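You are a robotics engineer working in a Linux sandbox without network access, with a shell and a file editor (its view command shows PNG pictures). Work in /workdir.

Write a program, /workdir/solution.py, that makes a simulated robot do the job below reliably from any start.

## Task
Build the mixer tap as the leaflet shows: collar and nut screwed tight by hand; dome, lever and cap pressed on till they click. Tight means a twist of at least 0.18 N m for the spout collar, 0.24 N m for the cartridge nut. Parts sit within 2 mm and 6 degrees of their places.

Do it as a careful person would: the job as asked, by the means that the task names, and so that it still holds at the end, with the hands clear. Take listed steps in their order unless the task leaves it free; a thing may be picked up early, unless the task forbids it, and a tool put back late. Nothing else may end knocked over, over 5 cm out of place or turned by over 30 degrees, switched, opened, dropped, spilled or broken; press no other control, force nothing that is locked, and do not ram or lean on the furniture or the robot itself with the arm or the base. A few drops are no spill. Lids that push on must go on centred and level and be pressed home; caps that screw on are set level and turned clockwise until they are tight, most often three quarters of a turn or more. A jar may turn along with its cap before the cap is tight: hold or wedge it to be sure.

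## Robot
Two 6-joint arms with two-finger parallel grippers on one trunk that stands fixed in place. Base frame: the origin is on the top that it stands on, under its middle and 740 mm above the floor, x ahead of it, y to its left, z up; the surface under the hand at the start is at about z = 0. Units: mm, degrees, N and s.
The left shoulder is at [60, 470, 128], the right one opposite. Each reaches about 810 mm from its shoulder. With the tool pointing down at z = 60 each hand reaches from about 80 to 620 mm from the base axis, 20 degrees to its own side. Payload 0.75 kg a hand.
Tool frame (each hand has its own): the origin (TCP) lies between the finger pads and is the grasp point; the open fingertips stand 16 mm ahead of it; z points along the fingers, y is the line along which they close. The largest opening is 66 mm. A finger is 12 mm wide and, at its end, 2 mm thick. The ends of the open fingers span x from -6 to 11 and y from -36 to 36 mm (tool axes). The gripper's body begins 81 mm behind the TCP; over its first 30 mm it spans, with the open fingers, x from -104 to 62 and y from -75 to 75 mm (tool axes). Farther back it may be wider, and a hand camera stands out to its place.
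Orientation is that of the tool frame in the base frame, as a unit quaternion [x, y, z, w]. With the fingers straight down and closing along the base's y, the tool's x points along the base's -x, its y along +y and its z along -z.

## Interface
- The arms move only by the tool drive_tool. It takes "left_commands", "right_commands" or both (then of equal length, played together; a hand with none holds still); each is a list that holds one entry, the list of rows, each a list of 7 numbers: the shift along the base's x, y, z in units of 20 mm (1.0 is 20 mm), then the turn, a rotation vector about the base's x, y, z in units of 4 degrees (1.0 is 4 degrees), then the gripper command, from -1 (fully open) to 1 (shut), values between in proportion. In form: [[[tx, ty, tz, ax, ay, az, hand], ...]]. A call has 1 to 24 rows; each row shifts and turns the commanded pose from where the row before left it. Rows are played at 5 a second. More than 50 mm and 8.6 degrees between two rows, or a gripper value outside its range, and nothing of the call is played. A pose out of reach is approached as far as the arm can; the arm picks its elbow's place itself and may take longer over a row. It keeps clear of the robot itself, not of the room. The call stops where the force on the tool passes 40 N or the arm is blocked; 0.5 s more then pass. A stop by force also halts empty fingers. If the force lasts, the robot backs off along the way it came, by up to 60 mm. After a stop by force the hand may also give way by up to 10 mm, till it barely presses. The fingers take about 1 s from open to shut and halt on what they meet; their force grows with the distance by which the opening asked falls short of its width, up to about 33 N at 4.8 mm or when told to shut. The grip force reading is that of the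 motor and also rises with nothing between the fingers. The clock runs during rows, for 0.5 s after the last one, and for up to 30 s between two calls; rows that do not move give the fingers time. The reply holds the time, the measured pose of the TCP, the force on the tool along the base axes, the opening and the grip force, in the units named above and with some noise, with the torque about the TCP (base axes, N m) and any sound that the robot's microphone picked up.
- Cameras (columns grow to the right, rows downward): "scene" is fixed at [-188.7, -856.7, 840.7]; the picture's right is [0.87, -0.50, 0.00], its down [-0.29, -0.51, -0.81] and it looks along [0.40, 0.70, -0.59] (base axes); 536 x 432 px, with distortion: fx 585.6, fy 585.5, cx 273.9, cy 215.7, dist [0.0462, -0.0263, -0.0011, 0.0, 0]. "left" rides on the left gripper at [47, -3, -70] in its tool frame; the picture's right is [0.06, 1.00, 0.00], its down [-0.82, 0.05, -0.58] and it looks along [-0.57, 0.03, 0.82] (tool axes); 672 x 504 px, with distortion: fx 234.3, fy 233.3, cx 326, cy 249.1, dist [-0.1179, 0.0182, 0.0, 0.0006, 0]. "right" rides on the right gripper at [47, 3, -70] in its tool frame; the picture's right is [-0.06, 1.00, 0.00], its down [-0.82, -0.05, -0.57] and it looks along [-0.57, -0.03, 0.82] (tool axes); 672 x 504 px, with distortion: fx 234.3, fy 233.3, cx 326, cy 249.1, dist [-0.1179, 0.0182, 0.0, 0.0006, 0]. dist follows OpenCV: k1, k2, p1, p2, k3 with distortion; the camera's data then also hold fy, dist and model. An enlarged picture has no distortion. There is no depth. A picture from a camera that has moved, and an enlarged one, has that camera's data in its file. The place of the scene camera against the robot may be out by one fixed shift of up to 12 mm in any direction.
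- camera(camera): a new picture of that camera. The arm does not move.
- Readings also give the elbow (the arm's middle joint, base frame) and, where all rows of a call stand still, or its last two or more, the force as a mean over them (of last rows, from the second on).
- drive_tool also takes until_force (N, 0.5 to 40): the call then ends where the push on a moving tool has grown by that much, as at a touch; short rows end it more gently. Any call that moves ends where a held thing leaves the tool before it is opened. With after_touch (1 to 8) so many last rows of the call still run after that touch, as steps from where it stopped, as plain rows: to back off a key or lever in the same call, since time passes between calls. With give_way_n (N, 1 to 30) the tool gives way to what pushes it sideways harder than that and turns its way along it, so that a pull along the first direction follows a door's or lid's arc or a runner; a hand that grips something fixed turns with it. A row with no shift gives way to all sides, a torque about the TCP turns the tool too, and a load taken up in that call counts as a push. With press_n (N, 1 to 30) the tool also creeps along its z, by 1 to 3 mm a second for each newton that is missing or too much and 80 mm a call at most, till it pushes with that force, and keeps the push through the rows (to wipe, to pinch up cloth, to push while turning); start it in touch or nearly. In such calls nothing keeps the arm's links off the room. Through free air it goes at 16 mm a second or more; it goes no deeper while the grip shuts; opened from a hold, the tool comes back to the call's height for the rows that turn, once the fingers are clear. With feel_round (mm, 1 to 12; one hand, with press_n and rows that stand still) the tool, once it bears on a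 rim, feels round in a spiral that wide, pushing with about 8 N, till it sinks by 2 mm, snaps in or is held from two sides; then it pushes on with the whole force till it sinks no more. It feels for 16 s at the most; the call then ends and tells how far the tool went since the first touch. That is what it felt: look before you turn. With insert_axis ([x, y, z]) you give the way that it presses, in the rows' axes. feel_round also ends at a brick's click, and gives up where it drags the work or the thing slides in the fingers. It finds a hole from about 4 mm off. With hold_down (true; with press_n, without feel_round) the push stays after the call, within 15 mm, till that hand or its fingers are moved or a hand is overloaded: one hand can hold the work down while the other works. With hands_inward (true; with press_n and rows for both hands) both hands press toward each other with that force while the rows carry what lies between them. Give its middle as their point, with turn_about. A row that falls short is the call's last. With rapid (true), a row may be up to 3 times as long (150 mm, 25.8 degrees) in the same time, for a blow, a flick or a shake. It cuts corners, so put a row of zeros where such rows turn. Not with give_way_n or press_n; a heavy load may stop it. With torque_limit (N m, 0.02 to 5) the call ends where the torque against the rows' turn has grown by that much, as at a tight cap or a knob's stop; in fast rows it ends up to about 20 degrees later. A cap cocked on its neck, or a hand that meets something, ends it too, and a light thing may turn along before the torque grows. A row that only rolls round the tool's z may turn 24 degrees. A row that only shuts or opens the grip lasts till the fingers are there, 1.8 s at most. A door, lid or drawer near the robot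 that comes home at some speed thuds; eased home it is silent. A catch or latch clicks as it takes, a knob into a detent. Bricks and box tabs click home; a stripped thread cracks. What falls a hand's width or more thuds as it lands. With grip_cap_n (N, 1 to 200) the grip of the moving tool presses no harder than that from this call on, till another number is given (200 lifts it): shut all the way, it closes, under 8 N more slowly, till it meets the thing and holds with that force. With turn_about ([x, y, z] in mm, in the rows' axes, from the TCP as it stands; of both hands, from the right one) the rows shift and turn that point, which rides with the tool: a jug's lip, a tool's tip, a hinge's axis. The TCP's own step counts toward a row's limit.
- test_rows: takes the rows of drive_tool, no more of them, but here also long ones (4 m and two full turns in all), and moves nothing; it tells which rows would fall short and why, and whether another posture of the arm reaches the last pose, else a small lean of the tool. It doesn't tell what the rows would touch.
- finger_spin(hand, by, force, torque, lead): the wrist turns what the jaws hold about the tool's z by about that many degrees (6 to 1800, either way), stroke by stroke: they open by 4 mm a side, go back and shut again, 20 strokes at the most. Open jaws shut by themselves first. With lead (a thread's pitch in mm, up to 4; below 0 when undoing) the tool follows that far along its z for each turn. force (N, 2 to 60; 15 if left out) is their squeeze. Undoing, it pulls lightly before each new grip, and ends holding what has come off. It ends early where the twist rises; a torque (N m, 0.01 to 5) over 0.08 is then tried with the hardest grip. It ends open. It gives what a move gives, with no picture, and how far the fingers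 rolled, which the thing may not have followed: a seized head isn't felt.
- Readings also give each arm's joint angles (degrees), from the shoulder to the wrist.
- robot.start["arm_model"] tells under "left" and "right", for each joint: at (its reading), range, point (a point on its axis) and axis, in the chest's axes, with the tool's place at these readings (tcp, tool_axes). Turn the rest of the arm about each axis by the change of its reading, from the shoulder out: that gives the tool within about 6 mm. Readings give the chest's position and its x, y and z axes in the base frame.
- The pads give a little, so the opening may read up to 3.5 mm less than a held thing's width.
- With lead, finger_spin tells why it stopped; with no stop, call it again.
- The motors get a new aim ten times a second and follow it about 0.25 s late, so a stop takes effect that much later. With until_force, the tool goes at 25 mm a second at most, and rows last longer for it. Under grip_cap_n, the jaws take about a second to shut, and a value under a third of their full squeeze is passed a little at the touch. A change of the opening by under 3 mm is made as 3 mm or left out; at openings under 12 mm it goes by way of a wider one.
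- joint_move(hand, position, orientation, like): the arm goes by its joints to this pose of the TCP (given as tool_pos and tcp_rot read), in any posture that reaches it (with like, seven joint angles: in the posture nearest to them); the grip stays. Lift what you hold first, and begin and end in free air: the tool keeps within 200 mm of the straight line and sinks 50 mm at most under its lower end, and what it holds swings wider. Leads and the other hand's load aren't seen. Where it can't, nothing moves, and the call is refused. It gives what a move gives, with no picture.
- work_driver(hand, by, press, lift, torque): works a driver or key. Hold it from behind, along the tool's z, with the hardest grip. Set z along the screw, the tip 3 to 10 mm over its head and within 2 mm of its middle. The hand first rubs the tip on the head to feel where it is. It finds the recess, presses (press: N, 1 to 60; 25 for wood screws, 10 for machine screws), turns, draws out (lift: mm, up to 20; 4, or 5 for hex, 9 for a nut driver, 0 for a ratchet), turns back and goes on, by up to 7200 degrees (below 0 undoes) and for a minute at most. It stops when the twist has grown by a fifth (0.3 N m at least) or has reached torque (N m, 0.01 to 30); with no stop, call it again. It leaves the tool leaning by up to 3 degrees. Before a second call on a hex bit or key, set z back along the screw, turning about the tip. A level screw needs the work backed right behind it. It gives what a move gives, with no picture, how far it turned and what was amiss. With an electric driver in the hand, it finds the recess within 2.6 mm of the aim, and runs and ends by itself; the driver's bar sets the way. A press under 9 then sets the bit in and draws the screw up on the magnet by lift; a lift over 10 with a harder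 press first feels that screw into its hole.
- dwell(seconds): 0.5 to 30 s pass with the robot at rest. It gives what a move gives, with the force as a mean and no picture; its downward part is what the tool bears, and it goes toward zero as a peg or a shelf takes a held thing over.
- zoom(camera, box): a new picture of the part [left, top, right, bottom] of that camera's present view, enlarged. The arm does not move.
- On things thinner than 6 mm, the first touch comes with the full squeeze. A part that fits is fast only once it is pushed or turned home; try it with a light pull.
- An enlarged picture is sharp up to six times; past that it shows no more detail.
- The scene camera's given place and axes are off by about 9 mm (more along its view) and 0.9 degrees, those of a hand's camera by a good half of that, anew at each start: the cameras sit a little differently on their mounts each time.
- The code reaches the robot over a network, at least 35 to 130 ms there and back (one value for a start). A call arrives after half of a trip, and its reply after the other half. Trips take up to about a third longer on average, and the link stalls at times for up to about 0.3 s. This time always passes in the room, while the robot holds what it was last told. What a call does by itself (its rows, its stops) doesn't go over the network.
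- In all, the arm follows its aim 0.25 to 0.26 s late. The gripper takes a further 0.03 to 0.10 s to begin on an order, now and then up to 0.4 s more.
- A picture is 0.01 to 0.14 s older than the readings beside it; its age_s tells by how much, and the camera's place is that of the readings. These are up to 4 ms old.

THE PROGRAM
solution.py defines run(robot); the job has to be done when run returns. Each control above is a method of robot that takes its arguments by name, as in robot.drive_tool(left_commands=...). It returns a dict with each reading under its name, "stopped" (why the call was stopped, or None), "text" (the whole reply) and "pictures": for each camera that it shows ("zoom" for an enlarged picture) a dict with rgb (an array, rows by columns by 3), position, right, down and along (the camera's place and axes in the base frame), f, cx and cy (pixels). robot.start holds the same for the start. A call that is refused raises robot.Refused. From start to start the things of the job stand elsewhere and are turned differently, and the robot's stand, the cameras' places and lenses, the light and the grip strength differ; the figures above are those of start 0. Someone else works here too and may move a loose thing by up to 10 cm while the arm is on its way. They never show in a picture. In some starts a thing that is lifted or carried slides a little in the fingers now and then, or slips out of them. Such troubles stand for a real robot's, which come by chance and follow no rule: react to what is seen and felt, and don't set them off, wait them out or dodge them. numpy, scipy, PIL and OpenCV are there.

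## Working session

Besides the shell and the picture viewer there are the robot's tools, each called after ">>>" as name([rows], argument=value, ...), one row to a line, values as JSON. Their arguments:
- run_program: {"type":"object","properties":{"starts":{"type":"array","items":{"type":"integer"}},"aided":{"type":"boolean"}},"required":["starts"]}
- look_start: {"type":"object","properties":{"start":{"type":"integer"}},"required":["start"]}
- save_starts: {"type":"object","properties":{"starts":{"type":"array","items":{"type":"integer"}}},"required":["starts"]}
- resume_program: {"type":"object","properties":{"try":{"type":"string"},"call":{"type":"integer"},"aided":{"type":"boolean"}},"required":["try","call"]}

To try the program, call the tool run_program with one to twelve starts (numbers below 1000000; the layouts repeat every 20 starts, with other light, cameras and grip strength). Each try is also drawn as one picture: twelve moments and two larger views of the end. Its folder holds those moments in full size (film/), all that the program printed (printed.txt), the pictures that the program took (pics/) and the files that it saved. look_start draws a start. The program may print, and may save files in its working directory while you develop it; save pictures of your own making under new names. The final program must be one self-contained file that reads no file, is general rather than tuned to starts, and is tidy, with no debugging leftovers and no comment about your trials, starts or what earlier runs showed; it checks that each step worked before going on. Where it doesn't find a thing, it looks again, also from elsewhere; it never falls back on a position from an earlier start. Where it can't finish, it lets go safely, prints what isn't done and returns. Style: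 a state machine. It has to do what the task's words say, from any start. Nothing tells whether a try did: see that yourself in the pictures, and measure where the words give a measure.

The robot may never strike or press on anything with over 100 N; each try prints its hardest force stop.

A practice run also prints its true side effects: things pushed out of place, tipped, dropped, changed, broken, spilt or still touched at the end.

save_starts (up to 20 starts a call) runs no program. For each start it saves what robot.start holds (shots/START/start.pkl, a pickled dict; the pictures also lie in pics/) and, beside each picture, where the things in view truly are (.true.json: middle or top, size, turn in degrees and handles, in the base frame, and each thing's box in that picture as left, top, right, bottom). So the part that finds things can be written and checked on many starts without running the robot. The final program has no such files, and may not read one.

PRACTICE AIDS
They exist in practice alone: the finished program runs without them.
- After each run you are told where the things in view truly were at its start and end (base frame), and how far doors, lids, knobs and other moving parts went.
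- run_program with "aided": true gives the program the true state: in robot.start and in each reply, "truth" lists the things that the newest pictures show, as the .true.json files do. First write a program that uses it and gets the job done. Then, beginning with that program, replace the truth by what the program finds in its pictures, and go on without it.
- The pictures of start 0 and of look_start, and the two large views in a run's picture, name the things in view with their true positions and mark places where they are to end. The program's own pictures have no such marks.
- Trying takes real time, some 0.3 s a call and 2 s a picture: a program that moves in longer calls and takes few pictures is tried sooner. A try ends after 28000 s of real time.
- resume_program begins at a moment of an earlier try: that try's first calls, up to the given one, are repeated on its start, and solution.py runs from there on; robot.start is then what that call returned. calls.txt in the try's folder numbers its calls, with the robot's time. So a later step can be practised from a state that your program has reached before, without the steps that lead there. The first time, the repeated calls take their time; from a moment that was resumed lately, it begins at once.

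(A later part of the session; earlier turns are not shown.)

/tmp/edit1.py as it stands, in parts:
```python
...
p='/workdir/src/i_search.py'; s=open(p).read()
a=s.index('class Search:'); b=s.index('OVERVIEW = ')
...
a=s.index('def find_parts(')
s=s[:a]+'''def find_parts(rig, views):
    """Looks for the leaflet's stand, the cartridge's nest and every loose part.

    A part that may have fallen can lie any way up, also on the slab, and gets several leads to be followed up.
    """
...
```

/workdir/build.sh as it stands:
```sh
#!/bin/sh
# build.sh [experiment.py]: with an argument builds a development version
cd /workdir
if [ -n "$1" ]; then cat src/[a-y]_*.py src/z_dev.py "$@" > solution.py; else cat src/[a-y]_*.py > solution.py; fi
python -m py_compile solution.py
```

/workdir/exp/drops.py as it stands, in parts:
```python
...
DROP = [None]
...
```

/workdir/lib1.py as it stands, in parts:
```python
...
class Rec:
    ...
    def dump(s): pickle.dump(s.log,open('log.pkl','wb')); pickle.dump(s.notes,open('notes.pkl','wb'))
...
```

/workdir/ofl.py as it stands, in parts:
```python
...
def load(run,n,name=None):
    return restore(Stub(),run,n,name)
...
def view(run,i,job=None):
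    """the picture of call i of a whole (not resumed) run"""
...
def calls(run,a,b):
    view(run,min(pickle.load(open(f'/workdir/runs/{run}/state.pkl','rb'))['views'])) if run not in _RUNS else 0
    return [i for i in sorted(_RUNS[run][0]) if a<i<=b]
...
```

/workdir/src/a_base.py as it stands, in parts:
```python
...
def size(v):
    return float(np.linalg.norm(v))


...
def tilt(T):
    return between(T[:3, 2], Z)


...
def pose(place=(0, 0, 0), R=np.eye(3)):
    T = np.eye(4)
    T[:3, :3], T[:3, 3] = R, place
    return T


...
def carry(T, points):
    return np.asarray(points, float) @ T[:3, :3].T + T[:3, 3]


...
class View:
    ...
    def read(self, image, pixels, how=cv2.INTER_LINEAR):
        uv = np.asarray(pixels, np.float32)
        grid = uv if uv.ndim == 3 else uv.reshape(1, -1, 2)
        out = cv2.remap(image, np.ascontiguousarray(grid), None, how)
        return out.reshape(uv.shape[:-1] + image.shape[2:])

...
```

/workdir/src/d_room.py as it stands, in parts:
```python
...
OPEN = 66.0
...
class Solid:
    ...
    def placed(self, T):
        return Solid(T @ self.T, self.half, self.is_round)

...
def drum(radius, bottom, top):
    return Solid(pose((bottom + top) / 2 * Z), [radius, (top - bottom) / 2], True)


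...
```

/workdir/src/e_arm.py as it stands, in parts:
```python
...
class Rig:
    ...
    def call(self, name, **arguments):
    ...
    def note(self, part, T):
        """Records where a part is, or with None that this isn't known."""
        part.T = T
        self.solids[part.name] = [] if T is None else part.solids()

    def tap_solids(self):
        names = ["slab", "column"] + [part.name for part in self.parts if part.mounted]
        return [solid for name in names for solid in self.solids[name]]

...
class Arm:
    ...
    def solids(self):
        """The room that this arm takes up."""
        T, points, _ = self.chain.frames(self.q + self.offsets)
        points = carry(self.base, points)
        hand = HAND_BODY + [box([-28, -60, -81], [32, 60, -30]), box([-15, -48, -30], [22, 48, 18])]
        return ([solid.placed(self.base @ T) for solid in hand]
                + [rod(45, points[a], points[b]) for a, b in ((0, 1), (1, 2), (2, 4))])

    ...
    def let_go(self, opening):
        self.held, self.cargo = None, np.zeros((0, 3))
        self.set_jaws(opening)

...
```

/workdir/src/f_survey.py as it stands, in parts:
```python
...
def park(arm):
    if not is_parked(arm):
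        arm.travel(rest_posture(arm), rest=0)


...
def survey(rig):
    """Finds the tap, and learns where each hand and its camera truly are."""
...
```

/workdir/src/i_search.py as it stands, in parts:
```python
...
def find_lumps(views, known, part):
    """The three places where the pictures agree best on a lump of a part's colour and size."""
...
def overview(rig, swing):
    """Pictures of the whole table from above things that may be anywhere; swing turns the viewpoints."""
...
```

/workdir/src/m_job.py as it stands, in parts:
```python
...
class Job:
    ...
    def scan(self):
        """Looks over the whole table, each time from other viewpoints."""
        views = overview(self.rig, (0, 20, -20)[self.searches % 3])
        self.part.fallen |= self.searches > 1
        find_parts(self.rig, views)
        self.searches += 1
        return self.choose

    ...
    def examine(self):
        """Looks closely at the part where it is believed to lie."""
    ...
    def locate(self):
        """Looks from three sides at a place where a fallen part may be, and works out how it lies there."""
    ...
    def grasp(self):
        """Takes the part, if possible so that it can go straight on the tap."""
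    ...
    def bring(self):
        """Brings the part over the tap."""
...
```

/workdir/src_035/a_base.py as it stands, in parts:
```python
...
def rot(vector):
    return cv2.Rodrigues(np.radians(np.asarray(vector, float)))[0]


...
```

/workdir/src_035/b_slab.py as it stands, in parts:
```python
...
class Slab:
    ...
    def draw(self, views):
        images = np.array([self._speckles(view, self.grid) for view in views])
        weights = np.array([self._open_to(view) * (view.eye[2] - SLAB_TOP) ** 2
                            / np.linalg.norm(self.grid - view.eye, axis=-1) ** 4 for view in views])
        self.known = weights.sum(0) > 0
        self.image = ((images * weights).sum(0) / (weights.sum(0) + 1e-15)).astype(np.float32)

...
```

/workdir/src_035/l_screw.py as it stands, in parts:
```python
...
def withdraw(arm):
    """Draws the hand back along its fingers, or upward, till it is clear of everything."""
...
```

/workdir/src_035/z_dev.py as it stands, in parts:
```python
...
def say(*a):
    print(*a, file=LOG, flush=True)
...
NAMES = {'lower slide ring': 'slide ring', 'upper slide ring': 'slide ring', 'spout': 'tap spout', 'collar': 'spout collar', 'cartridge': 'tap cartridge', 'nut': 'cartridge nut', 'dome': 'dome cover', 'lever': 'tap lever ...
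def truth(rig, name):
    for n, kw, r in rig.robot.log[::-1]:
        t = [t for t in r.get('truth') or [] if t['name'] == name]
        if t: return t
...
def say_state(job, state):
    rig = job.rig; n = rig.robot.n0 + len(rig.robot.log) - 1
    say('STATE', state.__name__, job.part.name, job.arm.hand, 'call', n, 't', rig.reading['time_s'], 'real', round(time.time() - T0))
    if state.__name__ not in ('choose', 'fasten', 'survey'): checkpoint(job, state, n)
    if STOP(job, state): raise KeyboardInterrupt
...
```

```bash
cd /workdir; sed -n '1,12p' exp/drops.py > exp/looks.py; cat >> exp/looks.py <<'EOF'
class Enough(Exception): pass
def fit_any_way_up(rig, part, looks, T): raise Enough
def main(job, state):
    rig = job.rig; rng = np.random.default_rng(int(abs(rig.start['left_tool_pos'][0] * 977 + rig.start['right_tool_pos'][1] * 131)))
    W = {'cap': 3, 'cartridge': 1, 'collar': 1, 'lower slide ring': 1.5, 'nut': 1, 'dome': 2}
    names = ['lever'] + [str(n) for n in rng.choice(list(W), 2, False, np.array(list(W.values())) / sum(W.values()))] + ['spout']
    job.survey(); job.scan(); done = []
    for name in names:
        part = job.part = next(p for p in rig.parts if p.name == name)
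        try:
            say_state(job, job.examine); job.examine(); job.grasp()
            DROP[0] = int(rng.integers(7, 18))
            try: job.bring()
            except Setback as e: say('SETBACK', name, e)
            DROP[0] = None; job.arm.let_go(OPEN); rig.note(part, None); part.fallen = True
            rig.call('dwell', seconds=2); withdraw(job.arm); park(job.arm)
            r = rig.call('camera', camera='scene'); b = truth(rig, 'tap body')[0]; R = rot((b['yaw'] + 90) * Z)
            ts = [t for t in r['truth'] if t['name'] == NAMES[name]] or truth(rig, NAMES[name]); t = min(ts, key=lambda t: t['centre'][2] + 50 * (size(R.T @ (np.array(t['centre']) - [*b['centre'][:2], 0]) - [10, 270, 27]) < 6 or size(R.T @ (np.array(t['centre']) - [*b['centre'][:2], 0]) - [100, 270, 27]) < 6))
            c = R.T @ (np.array(t['centre']) - [*b['centre'][:2], 0])
            if c[2] < 0: continue
            if part.has_bar:
                n = len(rig.robot.log); views = overview(rig, 0)
                known = rig.tap_solids() + rig.solids['leaflet'] + [s for p in rig.parts if p is not part for s in rig.solids.get(p.name, [])] + [s for k in done for s in rig.solids[k]] + [drum(150, 0, 70).placed(pose(a.shoulder * [1, 1, 0])) for a in rig.arms]
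                lumps = find_lumps(views, known, part); del views; say('lumps', np.array(lumps), 'true', c)
                P = next((p for p in lumps if size((p - c)[:2]) < part.shape.reach * 0.6), c)
            else: P = np.r_[c[:2] + rng.normal(size=2) * 5, 22]
            rig.note(part, pose(P - part.shape.core)); say_state(job, job.locate)
            try: job.locate()
            except Enough: pass
            rig.solids[name + ' fallen'] = [drum(part.shape.reach * (0.65 if part.has_bar else 1), 0, c[2] + 30).placed(pose(c * [1, 1, 0]))]; done.append(name + ' fallen')
            say('CASE', name, c, t['tilt'], t['yaw']); print(name, t['tilt'], end='; ')
        except Setback as e:
            say('skipped', name, e); DROP[0] = None
            if job.arm.held is not None: job.arm.let_go(OPEN)
EOF
./build.sh exp/looks.py
```

```text
(no output)
```

>>> run_program(starts=[220,221,222,223,224,226,229,232,234,236], aided=true)

```text
start 220: the program ran to its end; ended at 322 s after 130 calls; force stops 0; side effects: none; picture: runs/036_start220/film.png
truly, at the start (base frame, mm): slide ring middle [470.0, 255.0, 27.0], turned 180.0 degrees; tap spout middle [416.0, 155.0, 52.0], turned -90.0 degrees; slide ring middle [380.0, 255.0, 27.0], turned 180.0 degrees; tap cartridge middle [479.0, -133.0, 54.0], turned 5.0 degrees; spout collar middle [261.0, 224.0, 19.0], turned 115.0 degrees; cartridge nut middle [420.0, -175.0, 23.0], turned -90.0 degrees; dome cover middle [488.0, -208.0, 22.0], turned -101.0 degrees; tap lever middle [447.0, -275.0, 32.0], turned -90.0 degrees; lever cap middle [330.0, -265.0, 26.0], turned -90.0 degrees; tap body middle [370.0, -15.0, 87.0], turned -90.0 degrees; tap parts board middle [370.0, -15.0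, 31.0], turned -90.0 degrees; mixer tap leaflet middle [672.0, -90.0, 133.0], turned -93.0 degrees
truly, at the end (base frame, mm): slide ring middle [470.0, 255.0, 27.0], turned 180.0 degrees; tap spout middle [416.0, 155.0, 52.0], turned -90.0 degrees; slide ring middle [380.0, 255.0, 27.0], turned 180.0 degrees; tap cartridge middle [479.0, -133.0, 54.0], turned 5.0 degrees; spout collar middle [261.0, 224.0, 19.0], turned 115.0 degrees; cartridge nut middle [425.0, -177.0, 23.0], turned -72.0 degrees; dome cover middle [474.0, -220.0, 22.0], turned -93.0 degrees; tap lever middle [400.0, -162.0, 23.0], turned -30.0 degrees; lever cap middle [330.0, -265.0, 26.0], turned -90.0 degrees; mixer tap leaflet middle [672.0, -90.0, 133.0], turned -93.0 degrees; tap body middle [370.0, -15.0, 87.0], turned -90.0 degrees; orange t-shirt middle [672.0, -434.0, 44.0], its own corners (two of the hem, then the upper outer ends) [[680.0, -527.0, 3.0], [654.0, -423.0, 2.0], [801.0, -514.0, 12.0], [613.0, -502.0, 1.0]], the middle of its top edge [704.0, -323.0, 5.0], 12% lying open; tap parts board middle [370.0, -15.0, 31.0], turned -90.0 degrees
lever 22;

start 221: the program ran to its end; ended at 546 s after 226 calls; force stops 0; side effects: mixer nut was dropped, not set down; mixer lever was dropped, not set down; mixer spout was dropped, not set down; picture: runs/036_start221/film.png
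truly, at the start (base frame, mm): slide ring middle [470.0, 255.0, 27.0], turned 180.0 degrees; tap spout middle [416.0, 155.0, 52.0], turned -90.0 degrees; slide ring middle [380.0, 255.0, 27.0], turned 180.0 degrees; tap cartridge middle [495.0, -1.0, 54.0], turned -107.0 degrees; spout collar middle [275.0, 241.0, 19.0], turned 136.0 degrees; cartridge nut middle [513.0, -136.0, 23.0], turned -76.0 degrees; dome cover middle [520.0, -211.0, 22.0], turned 83.0 degrees; tap lever middle [447.0, -275.0, 32.0], turned -90.0 degrees; lever cap middle [330.0, -265.0, 26.0], turned -90.0 degrees; tap body middle [370.0, -15.0, 87.0], turned -90.0 degrees; tap parts board middle [370.0, -15.0, 31.0], turned -90.0 degrees; mixer tap leaflet middle [684.0, 43.0, 133.0], turned -86.0 degrees
truly, at the end (base frame, mm): slide ring middle [470.0, 255.0, 27.0], turned 180.0 degrees; tap spout middle [404.0, 153.0, 56.0], turned -89.0 degrees; slide ring middle [380.0, 255.0, 27.0], turned 180.0 degrees; tap cartridge middle [495.0, -1.0, 54.0], turned -107.0 degrees; spout collar middle [275.0, 241.0, 19.0], turned 136.0 degrees; cartridge nut middle [514.0, -141.0, 23.0], turned -76.0 degrees; dome cover middle [518.0, -212.0, 22.0], turned 84.0 degrees; tap lever middle [367.0, -160.0, 32.0], turned 24.0 degrees; lever cap middle [330.0, -265.0, 26.0], turned -90.0 degrees; tap body middle [370.0, -15.0, 87.0], turned -90.0 degrees; tap parts board middle [370.0, -15.0, 31.0], turned -90.0 degrees; mixer tap leaflet middle [684.0, 43.0, 133.0], turned -86.0 degrees; orange t-shirt middle [672.0, -433.0, 44.0], its own corners (two of the hem, then the upper outer ends) [[680.0, -527.0, 3.0], [654.0, -423.0, 2.0], [801.0, -514.0, 12.0], [613.0, -502.0, 1.0]], the middle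 of its top edge [704.0, -323.0, 5.0], 12% lying open
lever 159; nut 0; dome 0; spout 29;

start 222: the program ran to its end; ended at 521 s after 206 calls; force stops 0; side effects: mixer collar was dropped, not set down; mixer spout was dropped, not set down; mixer lever was dropped, not set down; picture: runs/036_start222/film.png
truly, at the start (base frame, mm): slide ring middle [470.0, 255.0, 27.0], turned 180.0 degrees; tap spout middle [416.0, 155.0, 52.0], turned -90.0 degrees; slide ring middle [380.0, 255.0, 27.0], turned 180.0 degrees; tap cartridge middle [521.0, 68.0, 54.0], turned 40.0 degrees; spout collar middle [205.0, 202.0, 17.0], turned -40.0 degrees; cartridge nut middle [420.0, -211.0, 23.0], turned 131.0 degrees; dome cover middle [528.0, -195.0, 22.0], turned -160.0 degrees; tap lever middle [447.0, -275.0, 32.0], turned -90.0 degrees; lever cap middle [330.0, -265.0, 26.0], turned -90.0 degrees; tap body middle [370.0, -15.0, 87.0], turned -90.0 degrees; tap parts board middle [370.0, -15.0, 31.0], turned -90.0 degrees; mixer tap leaflet middle [690.0, -10.0, 133.0], turned -88.0 degrees
truly, at the end (base frame, mm): slide ring middle [455.0, 232.0, 49.0], turned 148.0 degrees; tap spout middle [380.0, 193.0, 36.0], turned -100.0 degrees; slide ring middle [380.0, 255.0, 27.0], turned 180.0 degrees; tap cartridge middle [521.0, 68.0, 54.0], turned 40.0 degrees; spout collar middle [145.0, 213.0, 7.0], turned -166.0 degrees; cartridge nut middle [420.0, -211.0, 23.0], turned 131.0 degrees; dome cover middle [485.0, -154.0, 22.0], turned -152.0 degrees; tap lever middle [373.0, -141.0, 25.0], turned 59.0 degrees; lever cap middle [330.0, -265.0, 26.0], turned -90.0 degrees; tap body middle [370.0, -15.0, 87.0], turned -90.0 degrees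; tap parts board middle [370.0, -15.0, 31.0], turned -90.0 degrees; mixer tap leaflet middle [690.0, -10.0, 133.0], turned -88.0 degrees; orange t-shirt middle [672.0, -434.0, 44.0], its own corners (two of the hem, then the upper outer ends) [[680.0, -527.0, 3.0], [654.0, -423.0, 2.0], [801.0, -514.0, 12.0], [613.0, -502.0, 1.0]], the middle of its top edge [704.0, -323.0, 5.0], 12% lying open
lever 173; collar 180; spout 76;

start 223: the program ran to its end; ended at 524 s after 199 calls; force stops 0; side effects: none; picture: runs/036_start223/film.png
truly, at the start (base frame, mm): slide ring middle [470.0, 205.0, 27.0], turned 180.0 degrees; tap spout middle [416.0, 105.0, 52.0], turned -90.0 degrees; slide ring middle [380.0, 205.0, 27.0], turned 180.0 degrees; tap cartridge middle [516.0, -16.0, 54.0], turned 54.0 degrees; spout collar middle [260.0, 177.0, 19.0], turned -70.0 degrees; cartridge nut middle [420.0, -225.0, 23.0], turned -90.0 degrees; dome cover middle [535.0, -211.0, 21.0], turned 164.0 degrees; tap lever middle [447.0, -325.0, 32.0], turned -90.0 degrees; lever cap middle [330.0, -315.0, 26.0], turned -90.0 degrees; tap body middle [370.0, -65.0, 87.0], turned -90.0 degrees; tap parts board middle [370.0, -65.0, 31.0], turned -90.0 degrees; mixer tap leaflet middle [680.0, -92.0, 133.0], turned -91.0 degrees
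truly, at the end (base frame, mm): slide ring middle [470.0, 205.0, 27.0], turned -180.0 degrees; tap spout middle [410.0, 106.0, 79.0], turned -90.0 degrees; slide ring middle [380.0, 205.0, 27.0], turned -180.0 degrees; tap cartridge middle [516.0, -16.0, 54.0], turned 55.0 degrees; spout collar middle [260.0, 177.0, 19.0], turned -70.0 degrees; cartridge nut middle [420.0, -225.0, 23.0], turned -90.0 degrees; dome cover middle [535.0, -211.0, 21.0], turned 164.0 degrees; tap lever middle [386.0, -181.0, 27.0], turned -177.0 degrees; lever cap middle [344.0, -215.0, 24.0], turned -104.0 degrees; tap body middle [370.0, -65.0, 87.0], turned -90.0 degrees; tap parts board middle [370.0, -65.0, 31.0], turned -90.0 degrees; mixer tap leaflet middle [680.0, -92.0, 133.0], turned -91.0 degrees; orange t-shirt middle [672.0, -484.0, 44.0], its own corners (two of the hem, then the upper outer ends) [[680.0, -577.0, 3.0], [654.0, -473.0, 2.0], [801.0, -564.0, 12.0], [613.0, -552.0, 1.0]], the middle of its top edge [704.0, -373.0, 5.0], 12% lying open
lever 90; cap 45; spout 10;

start 224: the program ran to its end; ended at 560 s after 228 calls; force stops 0; side effects: none; picture: runs/036_start224/film.png
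truly, at the start (base frame, mm): slide ring middle [470.0, 255.0, 27.0], turned 180.0 degrees; tap spout middle [416.0, 155.0, 52.0], turned -90.0 degrees; slide ring middle [380.0, 255.0, 27.0], turned 180.0 degrees; tap cartridge middle [340.0, -175.0, 56.0], turned -90.0 degrees; spout collar middle [195.0, 209.0, 15.0], turned -99.0 degrees; cartridge nut middle [420.0, -175.0, 23.0], turned -90.0 degrees; dome cover middle [512.0, -4.0, 22.0], turned 78.0 degrees; tap lever middle [447.0, -275.0, 32.0], turned -90.0 degrees; lever cap middle [330.0, -265.0, 26.0], turned -90.0 degrees; tap body middle [370.0, -15.0, 87.0], turned -90.0 degrees; tap parts board middle [370.0, -15.0, 31.0], turned -90.0 degrees; mixer tap leaflet middle [658.0, 11.0, 133.0], turned -89.0 degrees
truly, at the end (base frame, mm): slide ring middle [469.0, 254.0, 27.0], turned -177.0 degrees; tap spout middle [411.0, 156.0, 79.0], turned -90.0 degrees; slide ring middle [380.0, 255.0, 27.0], turned 180.0 degrees; tap cartridge middle [340.0, -175.0, 56.0], turned -90.0 degrees; spout collar middle [195.0, 209.0, 15.0], turned -99.0 degrees; cartridge nut middle [420.0, -175.0, 23.0], turned -90.0 degrees; dome cover middle [512.0, -4.0, 22.0], turned 78.0 degrees; tap lever middle [321.0, -126.0, 23.0], turned -92.0 degrees; lever cap middle [330.0, -266.0, 26.0], turned -110.0 degrees; tap body middle [370.0, -15.0, 87.0], turned -90.0 degrees; tap parts board middle [370.0, -15.0, 31.0], turned -90.0 degrees; mixer tap leaflet middle [658.0, 11.0, 133.0], turned -89.0 degrees; orange t-shirt middle [672.0, -434.0, 44.0], its own corners (two of the hem, then the upper outer ends) [[680.0, -527.0, 3.0], [654.0, -423.0, 2.0], [801.0, -514.0, 12.0], [613.0, -502.0, 1.0]], the middle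 of its top edge [704.0, -323.0, 5.0], 12% lying open
lever 22; lower slide ring 0; cap 0; spout 10;

start 226: the program ran to its end; ended at 454 s after 183 calls; force stops 0; side effects: none; picture: runs/036_start226/film.png
truly, at the start (base frame, mm): slide ring middle [470.0, 255.0, 27.0], turned 180.0 degrees; tap spout middle [416.0, 155.0, 52.0], turned -90.0 degrees; slide ring middle [380.0, 255.0, 27.0], turned 180.0 degrees; tap cartridge middle [340.0, -175.0, 56.0], turned -90.0 degrees; spout collar middle [199.0, 218.0, 15.0], turned 134.0 degrees; cartridge nut middle [523.0, -108.0, 23.0], turned -40.0 degrees; dome cover middle [432.0, -190.0, 22.0], turned 135.0 degrees; tap lever middle [447.0, -275.0, 32.0], turned -90.0 degrees; lever cap middle [330.0, -265.0, 26.0], turned -90.0 degrees; tap body middle [370.0, -15.0, 87.0], turned -90.0 degrees; tap parts board middle [370.0, -15.0, 31.0], turned -90.0 degrees; mixer tap leaflet middle [670.0, 0.0, 133.0], turned -89.0 degrees
truly, at the end (base frame, mm): slide ring middle [470.0, 255.0, 27.0], turned 180.0 degrees; tap spout middle [410.0, 156.0, 78.0], turned -90.0 degrees; slide ring middle [380.0, 255.0, 27.0], turned 180.0 degrees; tap cartridge middle [411.0, -159.0, 30.0], turned -74.0 degrees; spout collar middle [199.0, 218.0, 15.0], turned 134.0 degrees; cartridge nut middle [523.0, -108.0, 23.0], turned -40.0 degrees; dome cover middle [433.0, -191.0, 22.0], turned 134.0 degrees; tap lever middle [447.0, -275.0, 31.0], turned -90.0 degrees; lever cap middle [319.0, -303.0, 22.0], turned -42.0 degrees; tap body middle [370.0, -15.0, 87.0], turned -90.0 degrees; tap parts board middle [370.0, -15.0, 31.0], turned -90.0 degrees; mixer tap leaflet middle [670.0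, 0.0, 133.0], turned -89.0 degrees; orange t-shirt middle [672.0, -434.0, 44.0], its own corners (two of the hem, then the upper outer ends) [[680.0, -527.0, 3.0], [654.0, -423.0, 2.0], [801.0, -514.0, 12.0], [613.0, -502.0, 1.0]], the middle of its top edge [704.0, -323.0, 5.0], 12% lying open
cap 90; cartridge 90; spout 12;

start 229: the program ran to its end; ended at 437 s after 172 calls; force stops 0; side effects: none; picture: runs/036_start229/film.png
truly, at the start (base frame, mm): slide ring middle [470.0, 255.0, 27.0], turned 180.0 degrees; tap spout middle [416.0, 155.0, 52.0], turned -90.0 degrees; slide ring middle [380.0, 255.0, 27.0], turned 180.0 degrees; tap cartridge middle [416.0, -213.0, 54.0], turned 84.0 degrees; spout collar middle [199.0, 205.0, 15.0], turned -14.0 degrees; cartridge nut middle [519.0, -67.0, 23.0], turned -35.0 degrees; dome cover middle [485.0, -207.0, 22.0], turned 47.0 degrees; tap lever middle [447.0, -275.0, 32.0], turned -90.0 degrees; lever cap middle [330.0, -265.0, 26.0], turned -90.0 degrees; tap body middle [370.0, -15.0, 87.0], turned -90.0 degrees; tap parts board middle [370.0, -15.0, 31.0], turned -90.0 degrees; mixer tap leaflet middle [682.0, -1.0, 133.0], turned -93.0 degrees
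truly, at the end (base frame, mm): slide ring middle [470.0, 255.0, 27.0], turned 180.0 degrees; tap spout middle [411.0, 156.0, 80.0], turned -90.0 degrees; slide ring middle [380.0, 255.0, 27.0], turned 180.0 degrees; tap cartridge middle [398.0, -177.0, 54.0], turned 65.0 degrees; spout collar middle [199.0, 205.0, 15.0], turned -14.0 degrees; cartridge nut middle [496.0, -16.0, 23.0], turned -34.0 degrees; dome cover middle [485.0, -186.0, 22.0], turned 39.0 degrees; tap lever middle [409.0, -237.0, 27.0], turned -148.0 degrees; lever cap middle [330.0, -265.0, 26.0], turned -90.0 degrees; tap body middle [370.0, -15.0, 87.0], turned -90.0 degrees; tap parts board middle [370.0, -15.0, 31.0], turned -90.0 degrees; mixer tap leaflet middle [682.0, -1.0, 133.0], turned -93.0 degrees; orange t-shirt middle [672.0, -434.0, 44.0], its own corners (two of the hem, then the upper outer ends) [[680.0, -527.0, 3.0], [654.0, -423.0, 2.0], [801.0, -514.0, 12.0], [613.0, -502.0, 1.0]], the middle of its top edge [704.0, -323.0, 5.0], 12% lying open
lever 90; spout 9;

start 232: the program ran to its end; ended at 554 s after 230 calls; force stops 0; side effects: mixer collar was dropped, not set down; mixer lever was dropped, not set down; mixer spout was dropped, not set down; picture: runs/036_start232/film.png
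truly, at the start (base frame, mm): slide ring middle [470.0, 255.0, 27.0], turned 180.0 degrees; tap spout middle [416.0, 155.0, 52.0], turned -90.0 degrees; slide ring middle [380.0, 255.0, 27.0], turned 180.0 degrees; tap cartridge middle [362.0, -212.0, 54.0], turned -148.0 degrees; spout collar middle [203.0, 148.0, 17.0], turned 13.0 degrees; cartridge nut middle [496.0, -92.0, 23.0], turned -19.0 degrees; dome cover middle [543.0, -208.0, 18.0], turned 159.0 degrees; tap lever middle [447.0, -275.0, 32.0], turned -90.0 degrees; lever cap middle [330.0, -265.0, 26.0], turned -90.0 degrees; tap body middle [370.0, -15.0, 87.0], turned -90.0 degrees; tap parts board middle [370.0, -15.0, 31.0], turned -90.0 degrees; mixer tap leaflet middle [690.0, -15.0, 133.0], turned -90.0 degrees
truly, at the end (base frame, mm): slide ring middle [470.0, 255.0, 27.0], turned 180.0 degrees; tap spout middle [395.0, 111.0, 32.0], turned -33.0 degrees; slide ring middle [380.0, 255.0, 27.0], turned 180.0 degrees; tap cartridge middle [362.0, -212.0, 54.0], turned -148.0 degrees; spout collar middle [202.0, 144.0, 16.0], turned 38.0 degrees; cartridge nut middle [496.0, -92.0, 23.0], turned -19.0 degrees; dome cover middle [465.0, -131.0, 22.0], turned 180.0 degrees; tap lever middle [376.0, -133.0, 23.0], turned -91.0 degrees; lever cap middle [330.0, -265.0, 26.0], turned -90.0 degrees; tap body middle [370.0, -15.0, 87.0], turned -90.0 degrees; tap parts board middle [370.0, -15.0, 31.0], turned -90.0 degrees; mixer tap leaflet middle [690.0, -15.0, 133.0], turned -90.0 degrees; orange t-shirt middle [672.0, -434.0, 44.0], its own corners (two of the hem, then the upper outer ends) [[680.0, -527.0, 3.0], [654.0, -423.0, 2.0], [801.0, -514.0, 12.0], [613.0, -502.0, 1.0]], the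 middle of its top edge [704.0, -323.0, 5.0], 12% lying open
lever 22; dome 0; collar 23; spout 90;

start 234: the program ran to its end; ended at 552 s after 229 calls; force stops 0; side effects: none; picture: runs/036_start234/film.png
truly, at the start (base frame, mm): slide ring middle [470.0, 255.0, 27.0], turned 180.0 degrees; tap spout middle [416.0, 155.0, 52.0], turned -90.0 degrees; slide ring middle [380.0, 255.0, 27.0], turned 180.0 degrees; tap cartridge middle [499.0, 88.0, 54.0], turned -98.0 degrees; spout collar middle [174.0, 159.0, 7.0], turned -50.0 degrees; cartridge nut middle [385.0, -174.0, 23.0], turned -97.0 degrees; dome cover middle [460.0, -156.0, 22.0], turned -123.0 degrees; tap lever middle [447.0, -275.0, 31.0], turned -90.0 degrees; lever cap middle [330.0, -265.0, 26.0], turned -90.0 degrees; tap body middle [370.0, -15.0, 87.0], turned -90.0 degrees; tap parts board middle [370.0, -15.0, 31.0], turned -90.0 degrees; mixer tap leaflet middle [680.0, 62.0, 133.0], turned -87.0 degrees
truly, at the end (base frame, mm): slide ring middle [470.0, 255.0, 27.0], turned 180.0 degrees; tap spout middle [384.0, 114.0, 32.0], turned -18.0 degrees; slide ring middle [380.0, 255.0, 27.0], turned 180.0 degrees; tap cartridge middle [499.0, 88.0, 54.0], turned -97.0 degrees; spout collar middle [174.0, 159.0, 7.0], turned -50.0 degrees; cartridge nut middle [384.0, -174.0, 23.0], turned -97.0 degrees; dome cover middle [459.0, -159.0, 22.0], turned -121.0 degrees; tap lever middle [413.0, -222.0, 23.0], turned -89.0 degrees; lever cap middle [339.0, -312.0, 19.0], turned 100.0 degrees; tap body middle [370.0, -15.0, 87.0], turned -90.0 degrees; tap parts board middle [370.0, -15.0, 31.0], turned -90.0 degrees; mixer tap leaflet middle [680.0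, 62.0, 133.0], turned -87.0 degrees; orange t-shirt middle [672.0, -434.0, 44.0], its own corners (two of the hem, then the upper outer ends) [[680.0, -527.0, 3.0], [654.0, -423.0, 2.0], [801.0, -514.0, 12.0], [613.0, -502.0, 1.0]], the middle of its top edge [704.0, -323.0, 5.0], 12% lying open
lever 22; cap 180; dome 0; spout 90;

start 236: the program ran to its end; ended at 565 s after 229 calls; force stops 0; side effects: none; picture: runs/036_start236/film.png
truly, at the start (base frame, mm): slide ring middle [470.0, 255.0, 27.0], turned 180.0 degrees; tap spout middle [416.0, 155.0, 52.0], turned -90.0 degrees; slide ring middle [380.0, 255.0, 27.0], turned 180.0 degrees; tap cartridge middle [523.0, -182.0, 53.0], turned -78.0 degrees; spout collar middle [270.0, 193.0, 19.0], turned 12.0 degrees; cartridge nut middle [514.0, -107.0, 23.0], turned 21.0 degrees; dome cover middle [449.0, -200.0, 22.0], turned 159.0 degrees; tap lever middle [447.0, -275.0, 32.0], turned -90.0 degrees; lever cap middle [330.0, -265.0, 26.0], turned -90.0 degrees; tap body middle [370.0, -15.0, 87.0], turned -90.0 degrees; tap parts board middle [370.0, -15.0, 31.0], turned -90.0 degrees; mixer tap leaflet middle [672.0, 17.0, 133.0], turned -88.0 degrees
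truly, at the end (base frame, mm): slide ring middle [461.0, 237.0, 24.0], turned -174.0 degrees; tap spout middle [404.0, 146.0, 56.0], turned -84.0 degrees; slide ring middle [380.0, 255.0, 27.0], turned 180.0 degrees; tap cartridge middle [523.0, -182.0, 53.0], turned -78.0 degrees; spout collar middle [270.0, 193.0, 19.0], turned 12.0 degrees; cartridge nut middle [514.0, -107.0, 23.0], turned 21.0 degrees; dome cover middle [449.0, -201.0, 22.0], turned 160.0 degrees; tap lever middle [382.0, -135.0, 25.0], turned 76.0 degrees; lever cap middle [370.0, -207.0, 20.0], turned 124.0 degrees; tap body middle [370.0, -15.0, 87.0], turned -90.0 degrees; tap parts board middle [370.0, -15.0, 31.0], turned -90.0 degrees; mixer tap leaflet middle [672.0, 17.0, 133.0], turned -88.0 degrees; orange t-shirt middle [672.0, -434.0, 44.0], its own corners (two of the hem, then the upper outer ends) [[680.0, -527.0, 3.0], [654.0, -423.0, 2.0], [801.0, -514.0, 12.0], [613.0, -502.0, 1.0]], the middle of its top edge [704.0, -323.0, 5.0], 12% lying open
lever 173; lower slide ring 22; cap 41; spout 31;
```

```bash
cd /workdir; grep -h "skipped\|Error" runs/036_*/log.txt | cut -c1-150; grep -h -A3 "^lumps" runs/036_*/log.txt | tr -d '\n' | sed 's/lumps/\n/g' | cut -c1-150; cat > t56.py <<'EOF'
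"""locate offline on the looks of run 036: t56.py EXPR [v]"""
import sys,re; args=sys.argv[1:]; exec(open('ofl.py').read()); say=print if len(args)>1 else lambda *a:None
CASES=[]
for d in sorted(glob.glob('runs/036_*')):
    for m in re.finditer(r'STATE locate .*? call (\d+).*\n(?:   #.*\n)*CASE (.*?) \[(.*?)\] (\S+) (\S+)',open(d+'/log.txt').read()):
        CASES.append((d[5:],int(m[1]),m[2],np.array(m[3].split(),float),float(m[4]),float(m[5])))
def case(k):
    run,n,name,c,ti,yaw=CASES[k]; job,st=load(run,n,'locate'); vs=[view(run,i,job) for i in calls(run,n,n+25)[:6]]
    for v in vs: v.screens=[]
    return job,job.part,[vs[0:2],vs[2:4],vs[4:6]]
if __name__=='__main__':
  for k in eval(args[0]):
    if k>=len(CASES): break
    run,n,name,c,ti,yaw=CASES[k]; job,part,looks=case(k); t0=time.process_time()
    f=fit_any_way_up(job.rig,part,looks,part.T); pickle.dump(f.T,open(f'/tmp/loc{k}.pkl','wb'))
    d=carry(f.T,part.shape.skin); d=(d.min(0)+d.max(0))/2-c if 0 else carry(f.T,part.shape.middle)-c
    print(k,run[-3:],name[:6],c.round(),ti,'found',round(f.score,2),d.round(),round(tilt(f.T)),'' if size(d)<8 and abs(tilt(f.T)-ti)<8 else '<<<',round(time.process_time()-t0),'s',flush=True)
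EOF
export OMP_NUM_THREADS=1 OPENBLAS_NUM_THREADS=1; (timeout 1500 python t56.py "range(1,40,2)" > /tmp/a.txt 2>&1 &) ; (timeout 1500 python t56.py "range(0,40,2)" > /tmp/b.txt 2>&1 &); sleep 570; cat /tmp/a.txt /tmp/b.txt | sort -n
```

```text
skipped dome joint_move was refused: it found no way there; nothing moved
skipped cap joint_move was refused: it found no way there; nothing moved
skipped spout joint_move was refused: it found no way there; nothing moved
skipped dome it no longer lies as it did
skipped nut no hand can take it as it lies
skipped lever the right arm can't reach along its way
skipped dome it is not where it was seen
skipped nut it no longer lies as it did

 [[  54. -111.   22.] [   9. -183.   22.] [ -18.  363.   22.]] true [  30. -147.   23.]STATE locate lever right call 98 t 257.3 real 1198--
 [[  -3. -141.   22.] [  21. -186.   22.] [ 300. -207.   22.]] true [  -3. -145.   32.]STATE locate lever right call 98 t 260.4 real 1198--
 [[ 33. 156.  22.] [ 84. 156.  22.] [-18. 159.  22.]] true [ 34. 168.  56.]STATE locate spout left call 215 t 519.0 real 2183--
 [[  45. -141.   22.] [  -3. -123.   22.] [ -48.  -99.   22.]] true [   3. -126.   25.]STATE locate lever right call 98 t 255.2 real 1214--
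 [[  99.  213.   22.] [ 114. -138.   22.] [ -72.  204.   22.]] true [ 10. 208.  36.]STATE locate spout left call 195 t 494.7 real 2150--
 [[  66. -111.   22.] [  15. -105.   22.] [ -36. -102.   22.]] true [  16. -116.   27.]STATE locate lever right call 99 t 263.4 real 1185--
 [[ 36. 144.  22.] [-18. 324.  22.] [ 87. 153.  22.]] true [ 40. 171.  79.]STATE locate spout left call 188 t 495.4 real 2109--
 [[ -90. -108.   22.] [ -27. -114.   22.] [   9. -150.   22.]] true [ -49. -111.   23.]STATE locate lever right call 99 t 256.6 real 1117--
 [[159. 228.  22.] [-18. 327.  22.] [ 30. 144.  22.]] true [ 41. 171.  79.]STATE locate spout left call 217 t 533.5 real 2134--
 [[ 120. -264.   22.] [  69. -261.   22.] [  27.  144.   22.]] true [ 40. 171.  78.]STATE locate spout left call 172 t 427.3 real 1854--
 [[  24. -156.   22.] [ 114. -156.   22.] [  90. -255.   22.]] true [  39. -222.   27.]STATE locate lever right call 99 t 252.9 real 1156--
 [[ 120. -165.   22.] [  27. -141.   22.] [  30.  144.   22.]] true [ 41. 171.  80.]STATE locate spout left call 161 t 410.3 real 1789--
 [[  45. -111.   22.] [  -6. -114.   22.] [ -57. -117.   22.]] true [   6. -118.   23.]STATE locate lever right call 98 t 252.8 real 1129--
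 [[-48. 156.  22.] [ 99.  90.  22.] [ 51. 117.  22.]] true [ 25. 126.  32.]STATE locate spout left call 219 t 524.9 real 2110--
 [[  12. -207.   22.] [  93. -201.   22.] [ 300.  387.   22.]] true [  43. -207.   23.]STATE locate lever right call 99 t 252.2 real 1106--
 [[ 93. 111.  22.] [-60. 135.  22.] [ 42. 126.  22.]] true [ 14. 129.  32.]STATE locate spout left call 218 t 525.8 real 2125--
 [[  57. -123.   22.] [   3. -117.   22.] [ -45. -102.   22.]] true [  12. -120.   25.]STATE locate lever right call 98 t 252.9 real 1083--
 [[ 39. 147.  22.] [159. 240.  22.] [ 90. 150.  22.]] true [ 34. 161.  56.]STATE locate spout left call 218 t 536.7 real 2139
0 220 lever [  30. -147.   23.] 22.0 found 0.56 [ 0.  1. -1.] 22  56 s
1 221 lever [  -3. -145.   32.] 159.0 found 0.52 [ 1. -1. -0.] 160  51 s
2 221 nut [ 144. -126.   23.] 0.0 found 0.63 [-1. -1.  0.] 1  38 s
3 221 dome [ 148. -197.   22.] 0.0 found 0.56 [-0. -1. -1.] 2  33 s
4 221 spout [ 34. 168.  56.] 29.0 found 0.32 [-42. -28.  63.] 67 <<< 79 s
5 222 lever [   3. -126.   25.] 173.0 found 0.56 [ 1.  1. -1.] 171  54 s
6 222 collar [-225.  228.    7.] 180.0 found 0.57 [-0. -0. -0.] 180  48 s
7 222 spout [ 10. 208.  36.] 76.0 found 0.45 [-1. -0. -0.] 76  90 s
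8 223 lever [  16. -116.   27.] 90.0 found 0.54 [ 1. -1. -0.] 90  54 s
9 223 cap [ -26. -150.   24.] 45.0 found 0.58 [-0.  0.  0.] 45  24 s
10 223 spout [ 40. 171.  79.] 10.0 found 0.3 [-61.  -4.  10.] 59 <<< 79 s
11 224 lever [ -49. -111.   23.] 22.0 found 0.37 [ 28.  -0. -10.] 104 <<< 48 s
12 224 lower  [100. 269.  27.] 0.0 found 0.57 [-0.  0. -0.] 179 <<< 45 s
13 224 cap [ -40. -251.   26.] 0.0 found 0.55 [0. 0. 0.] 0  22 s
14 224 spout [ 41. 171.  79.] 10.0 found 0.42 [ -9. -47.  27.] 72 <<< 75 s
15 226 cap [ -51. -288.   22.] 90.0 found 0.57 [-0. -0. -0.] 91  21 s
16 226 cartri [  41. -144.   30.] 90.0 found 0.6 [ 3.  1. -1.] 91  24 s
17 226 spout [ 40. 171.  78.] 12.0 found 0.39 [-68. -42.  33.] 67 <<< 79 s
18 229 lever [  39. -222.   27.] 90.0 found 0.34 [ 33.  33. -33.] 99 <<< 48 s
19 229 spout [ 41. 171.  80.] 9.0 found 0.43 [-68. -56.  20.] 57 <<< 77 s
21 232 dome [  95. -116.   22.] 0.0 found 0.51 [ 0.  0. -1.] 2  28 s
```

```bash
cd /workdir; cat > t57.py <<'EOF'
import sys; ks=sys.argv[1:]; sys.argv=['','0']; __name__='x'; exec(open('t56.py').read())
rows=[]
for k in map(int,ks):
    job,part,looks=case(k); T=pickle.load(open(f'/tmp/loc{k}.pkl','rb'))
    rows.append(np.hstack([cv2.resize(draw(v,part.shape,T) if i%2 else v.rgb[:,:,::-1],(448,336),interpolation=cv2.INTER_AREA) for i,v in enumerate([looks[0][1],looks[0][0],looks[2][1],looks[2][0]])]))
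cv2.imwrite('v/m.png',np.vstack(rows))
EOF
python t57.py 10 4 11 18; cat /tmp/a.txt /tmp/b.txt | sort -n | tail -n +21; grep -B12 -m1 "joint_move was" runs/036_start220/log.txt | cut -c1-220
```

```text
21 232 dome [  95. -116.   22.] 0.0 found 0.51 [ 0.  0. -1.] 2  28 s
   part [ 118.22 -193.07   10.95] tilt 2.0 yaw -0.0 truth d [-0.5 -0.1  1.1] tilt 0 yaw -11.0 open 66.1
   plan right yaw 121 lean 25 pad [-0.05 -0.03 11.2 ]
   refit dome 0.6 111 [ 0.27 -0.03  1.05 -0.42 -2.23  0.09]
        miss [-0.74  1.46 -9.23] side 1.66
        miss [-0.22  0.85 -3.85] side 0.85
        miss [-0.08 -0.91 -0.39] side -0.74
   at part [-0.07 -0.97 -0.4   0.25  0.09 -0.21] [1.5 0.6 1.2]
   refit dome 0.52 115 [-0.16 -0.21 -0.03  0.92  0.65 -0.02]
   part [ 117.51 -192.93   29.37] tilt 0.9 yaw 0.1 truth d [-0.6 -0.2 -0.4] tilt 1 yaw -11.0 open 50.8
   setting 0.1 -66
   # 123 drive_tool heard: thud
SETBACK dome dropped in row 12
skipped dome joint_move was refused: it found no way there; nothing moved
```

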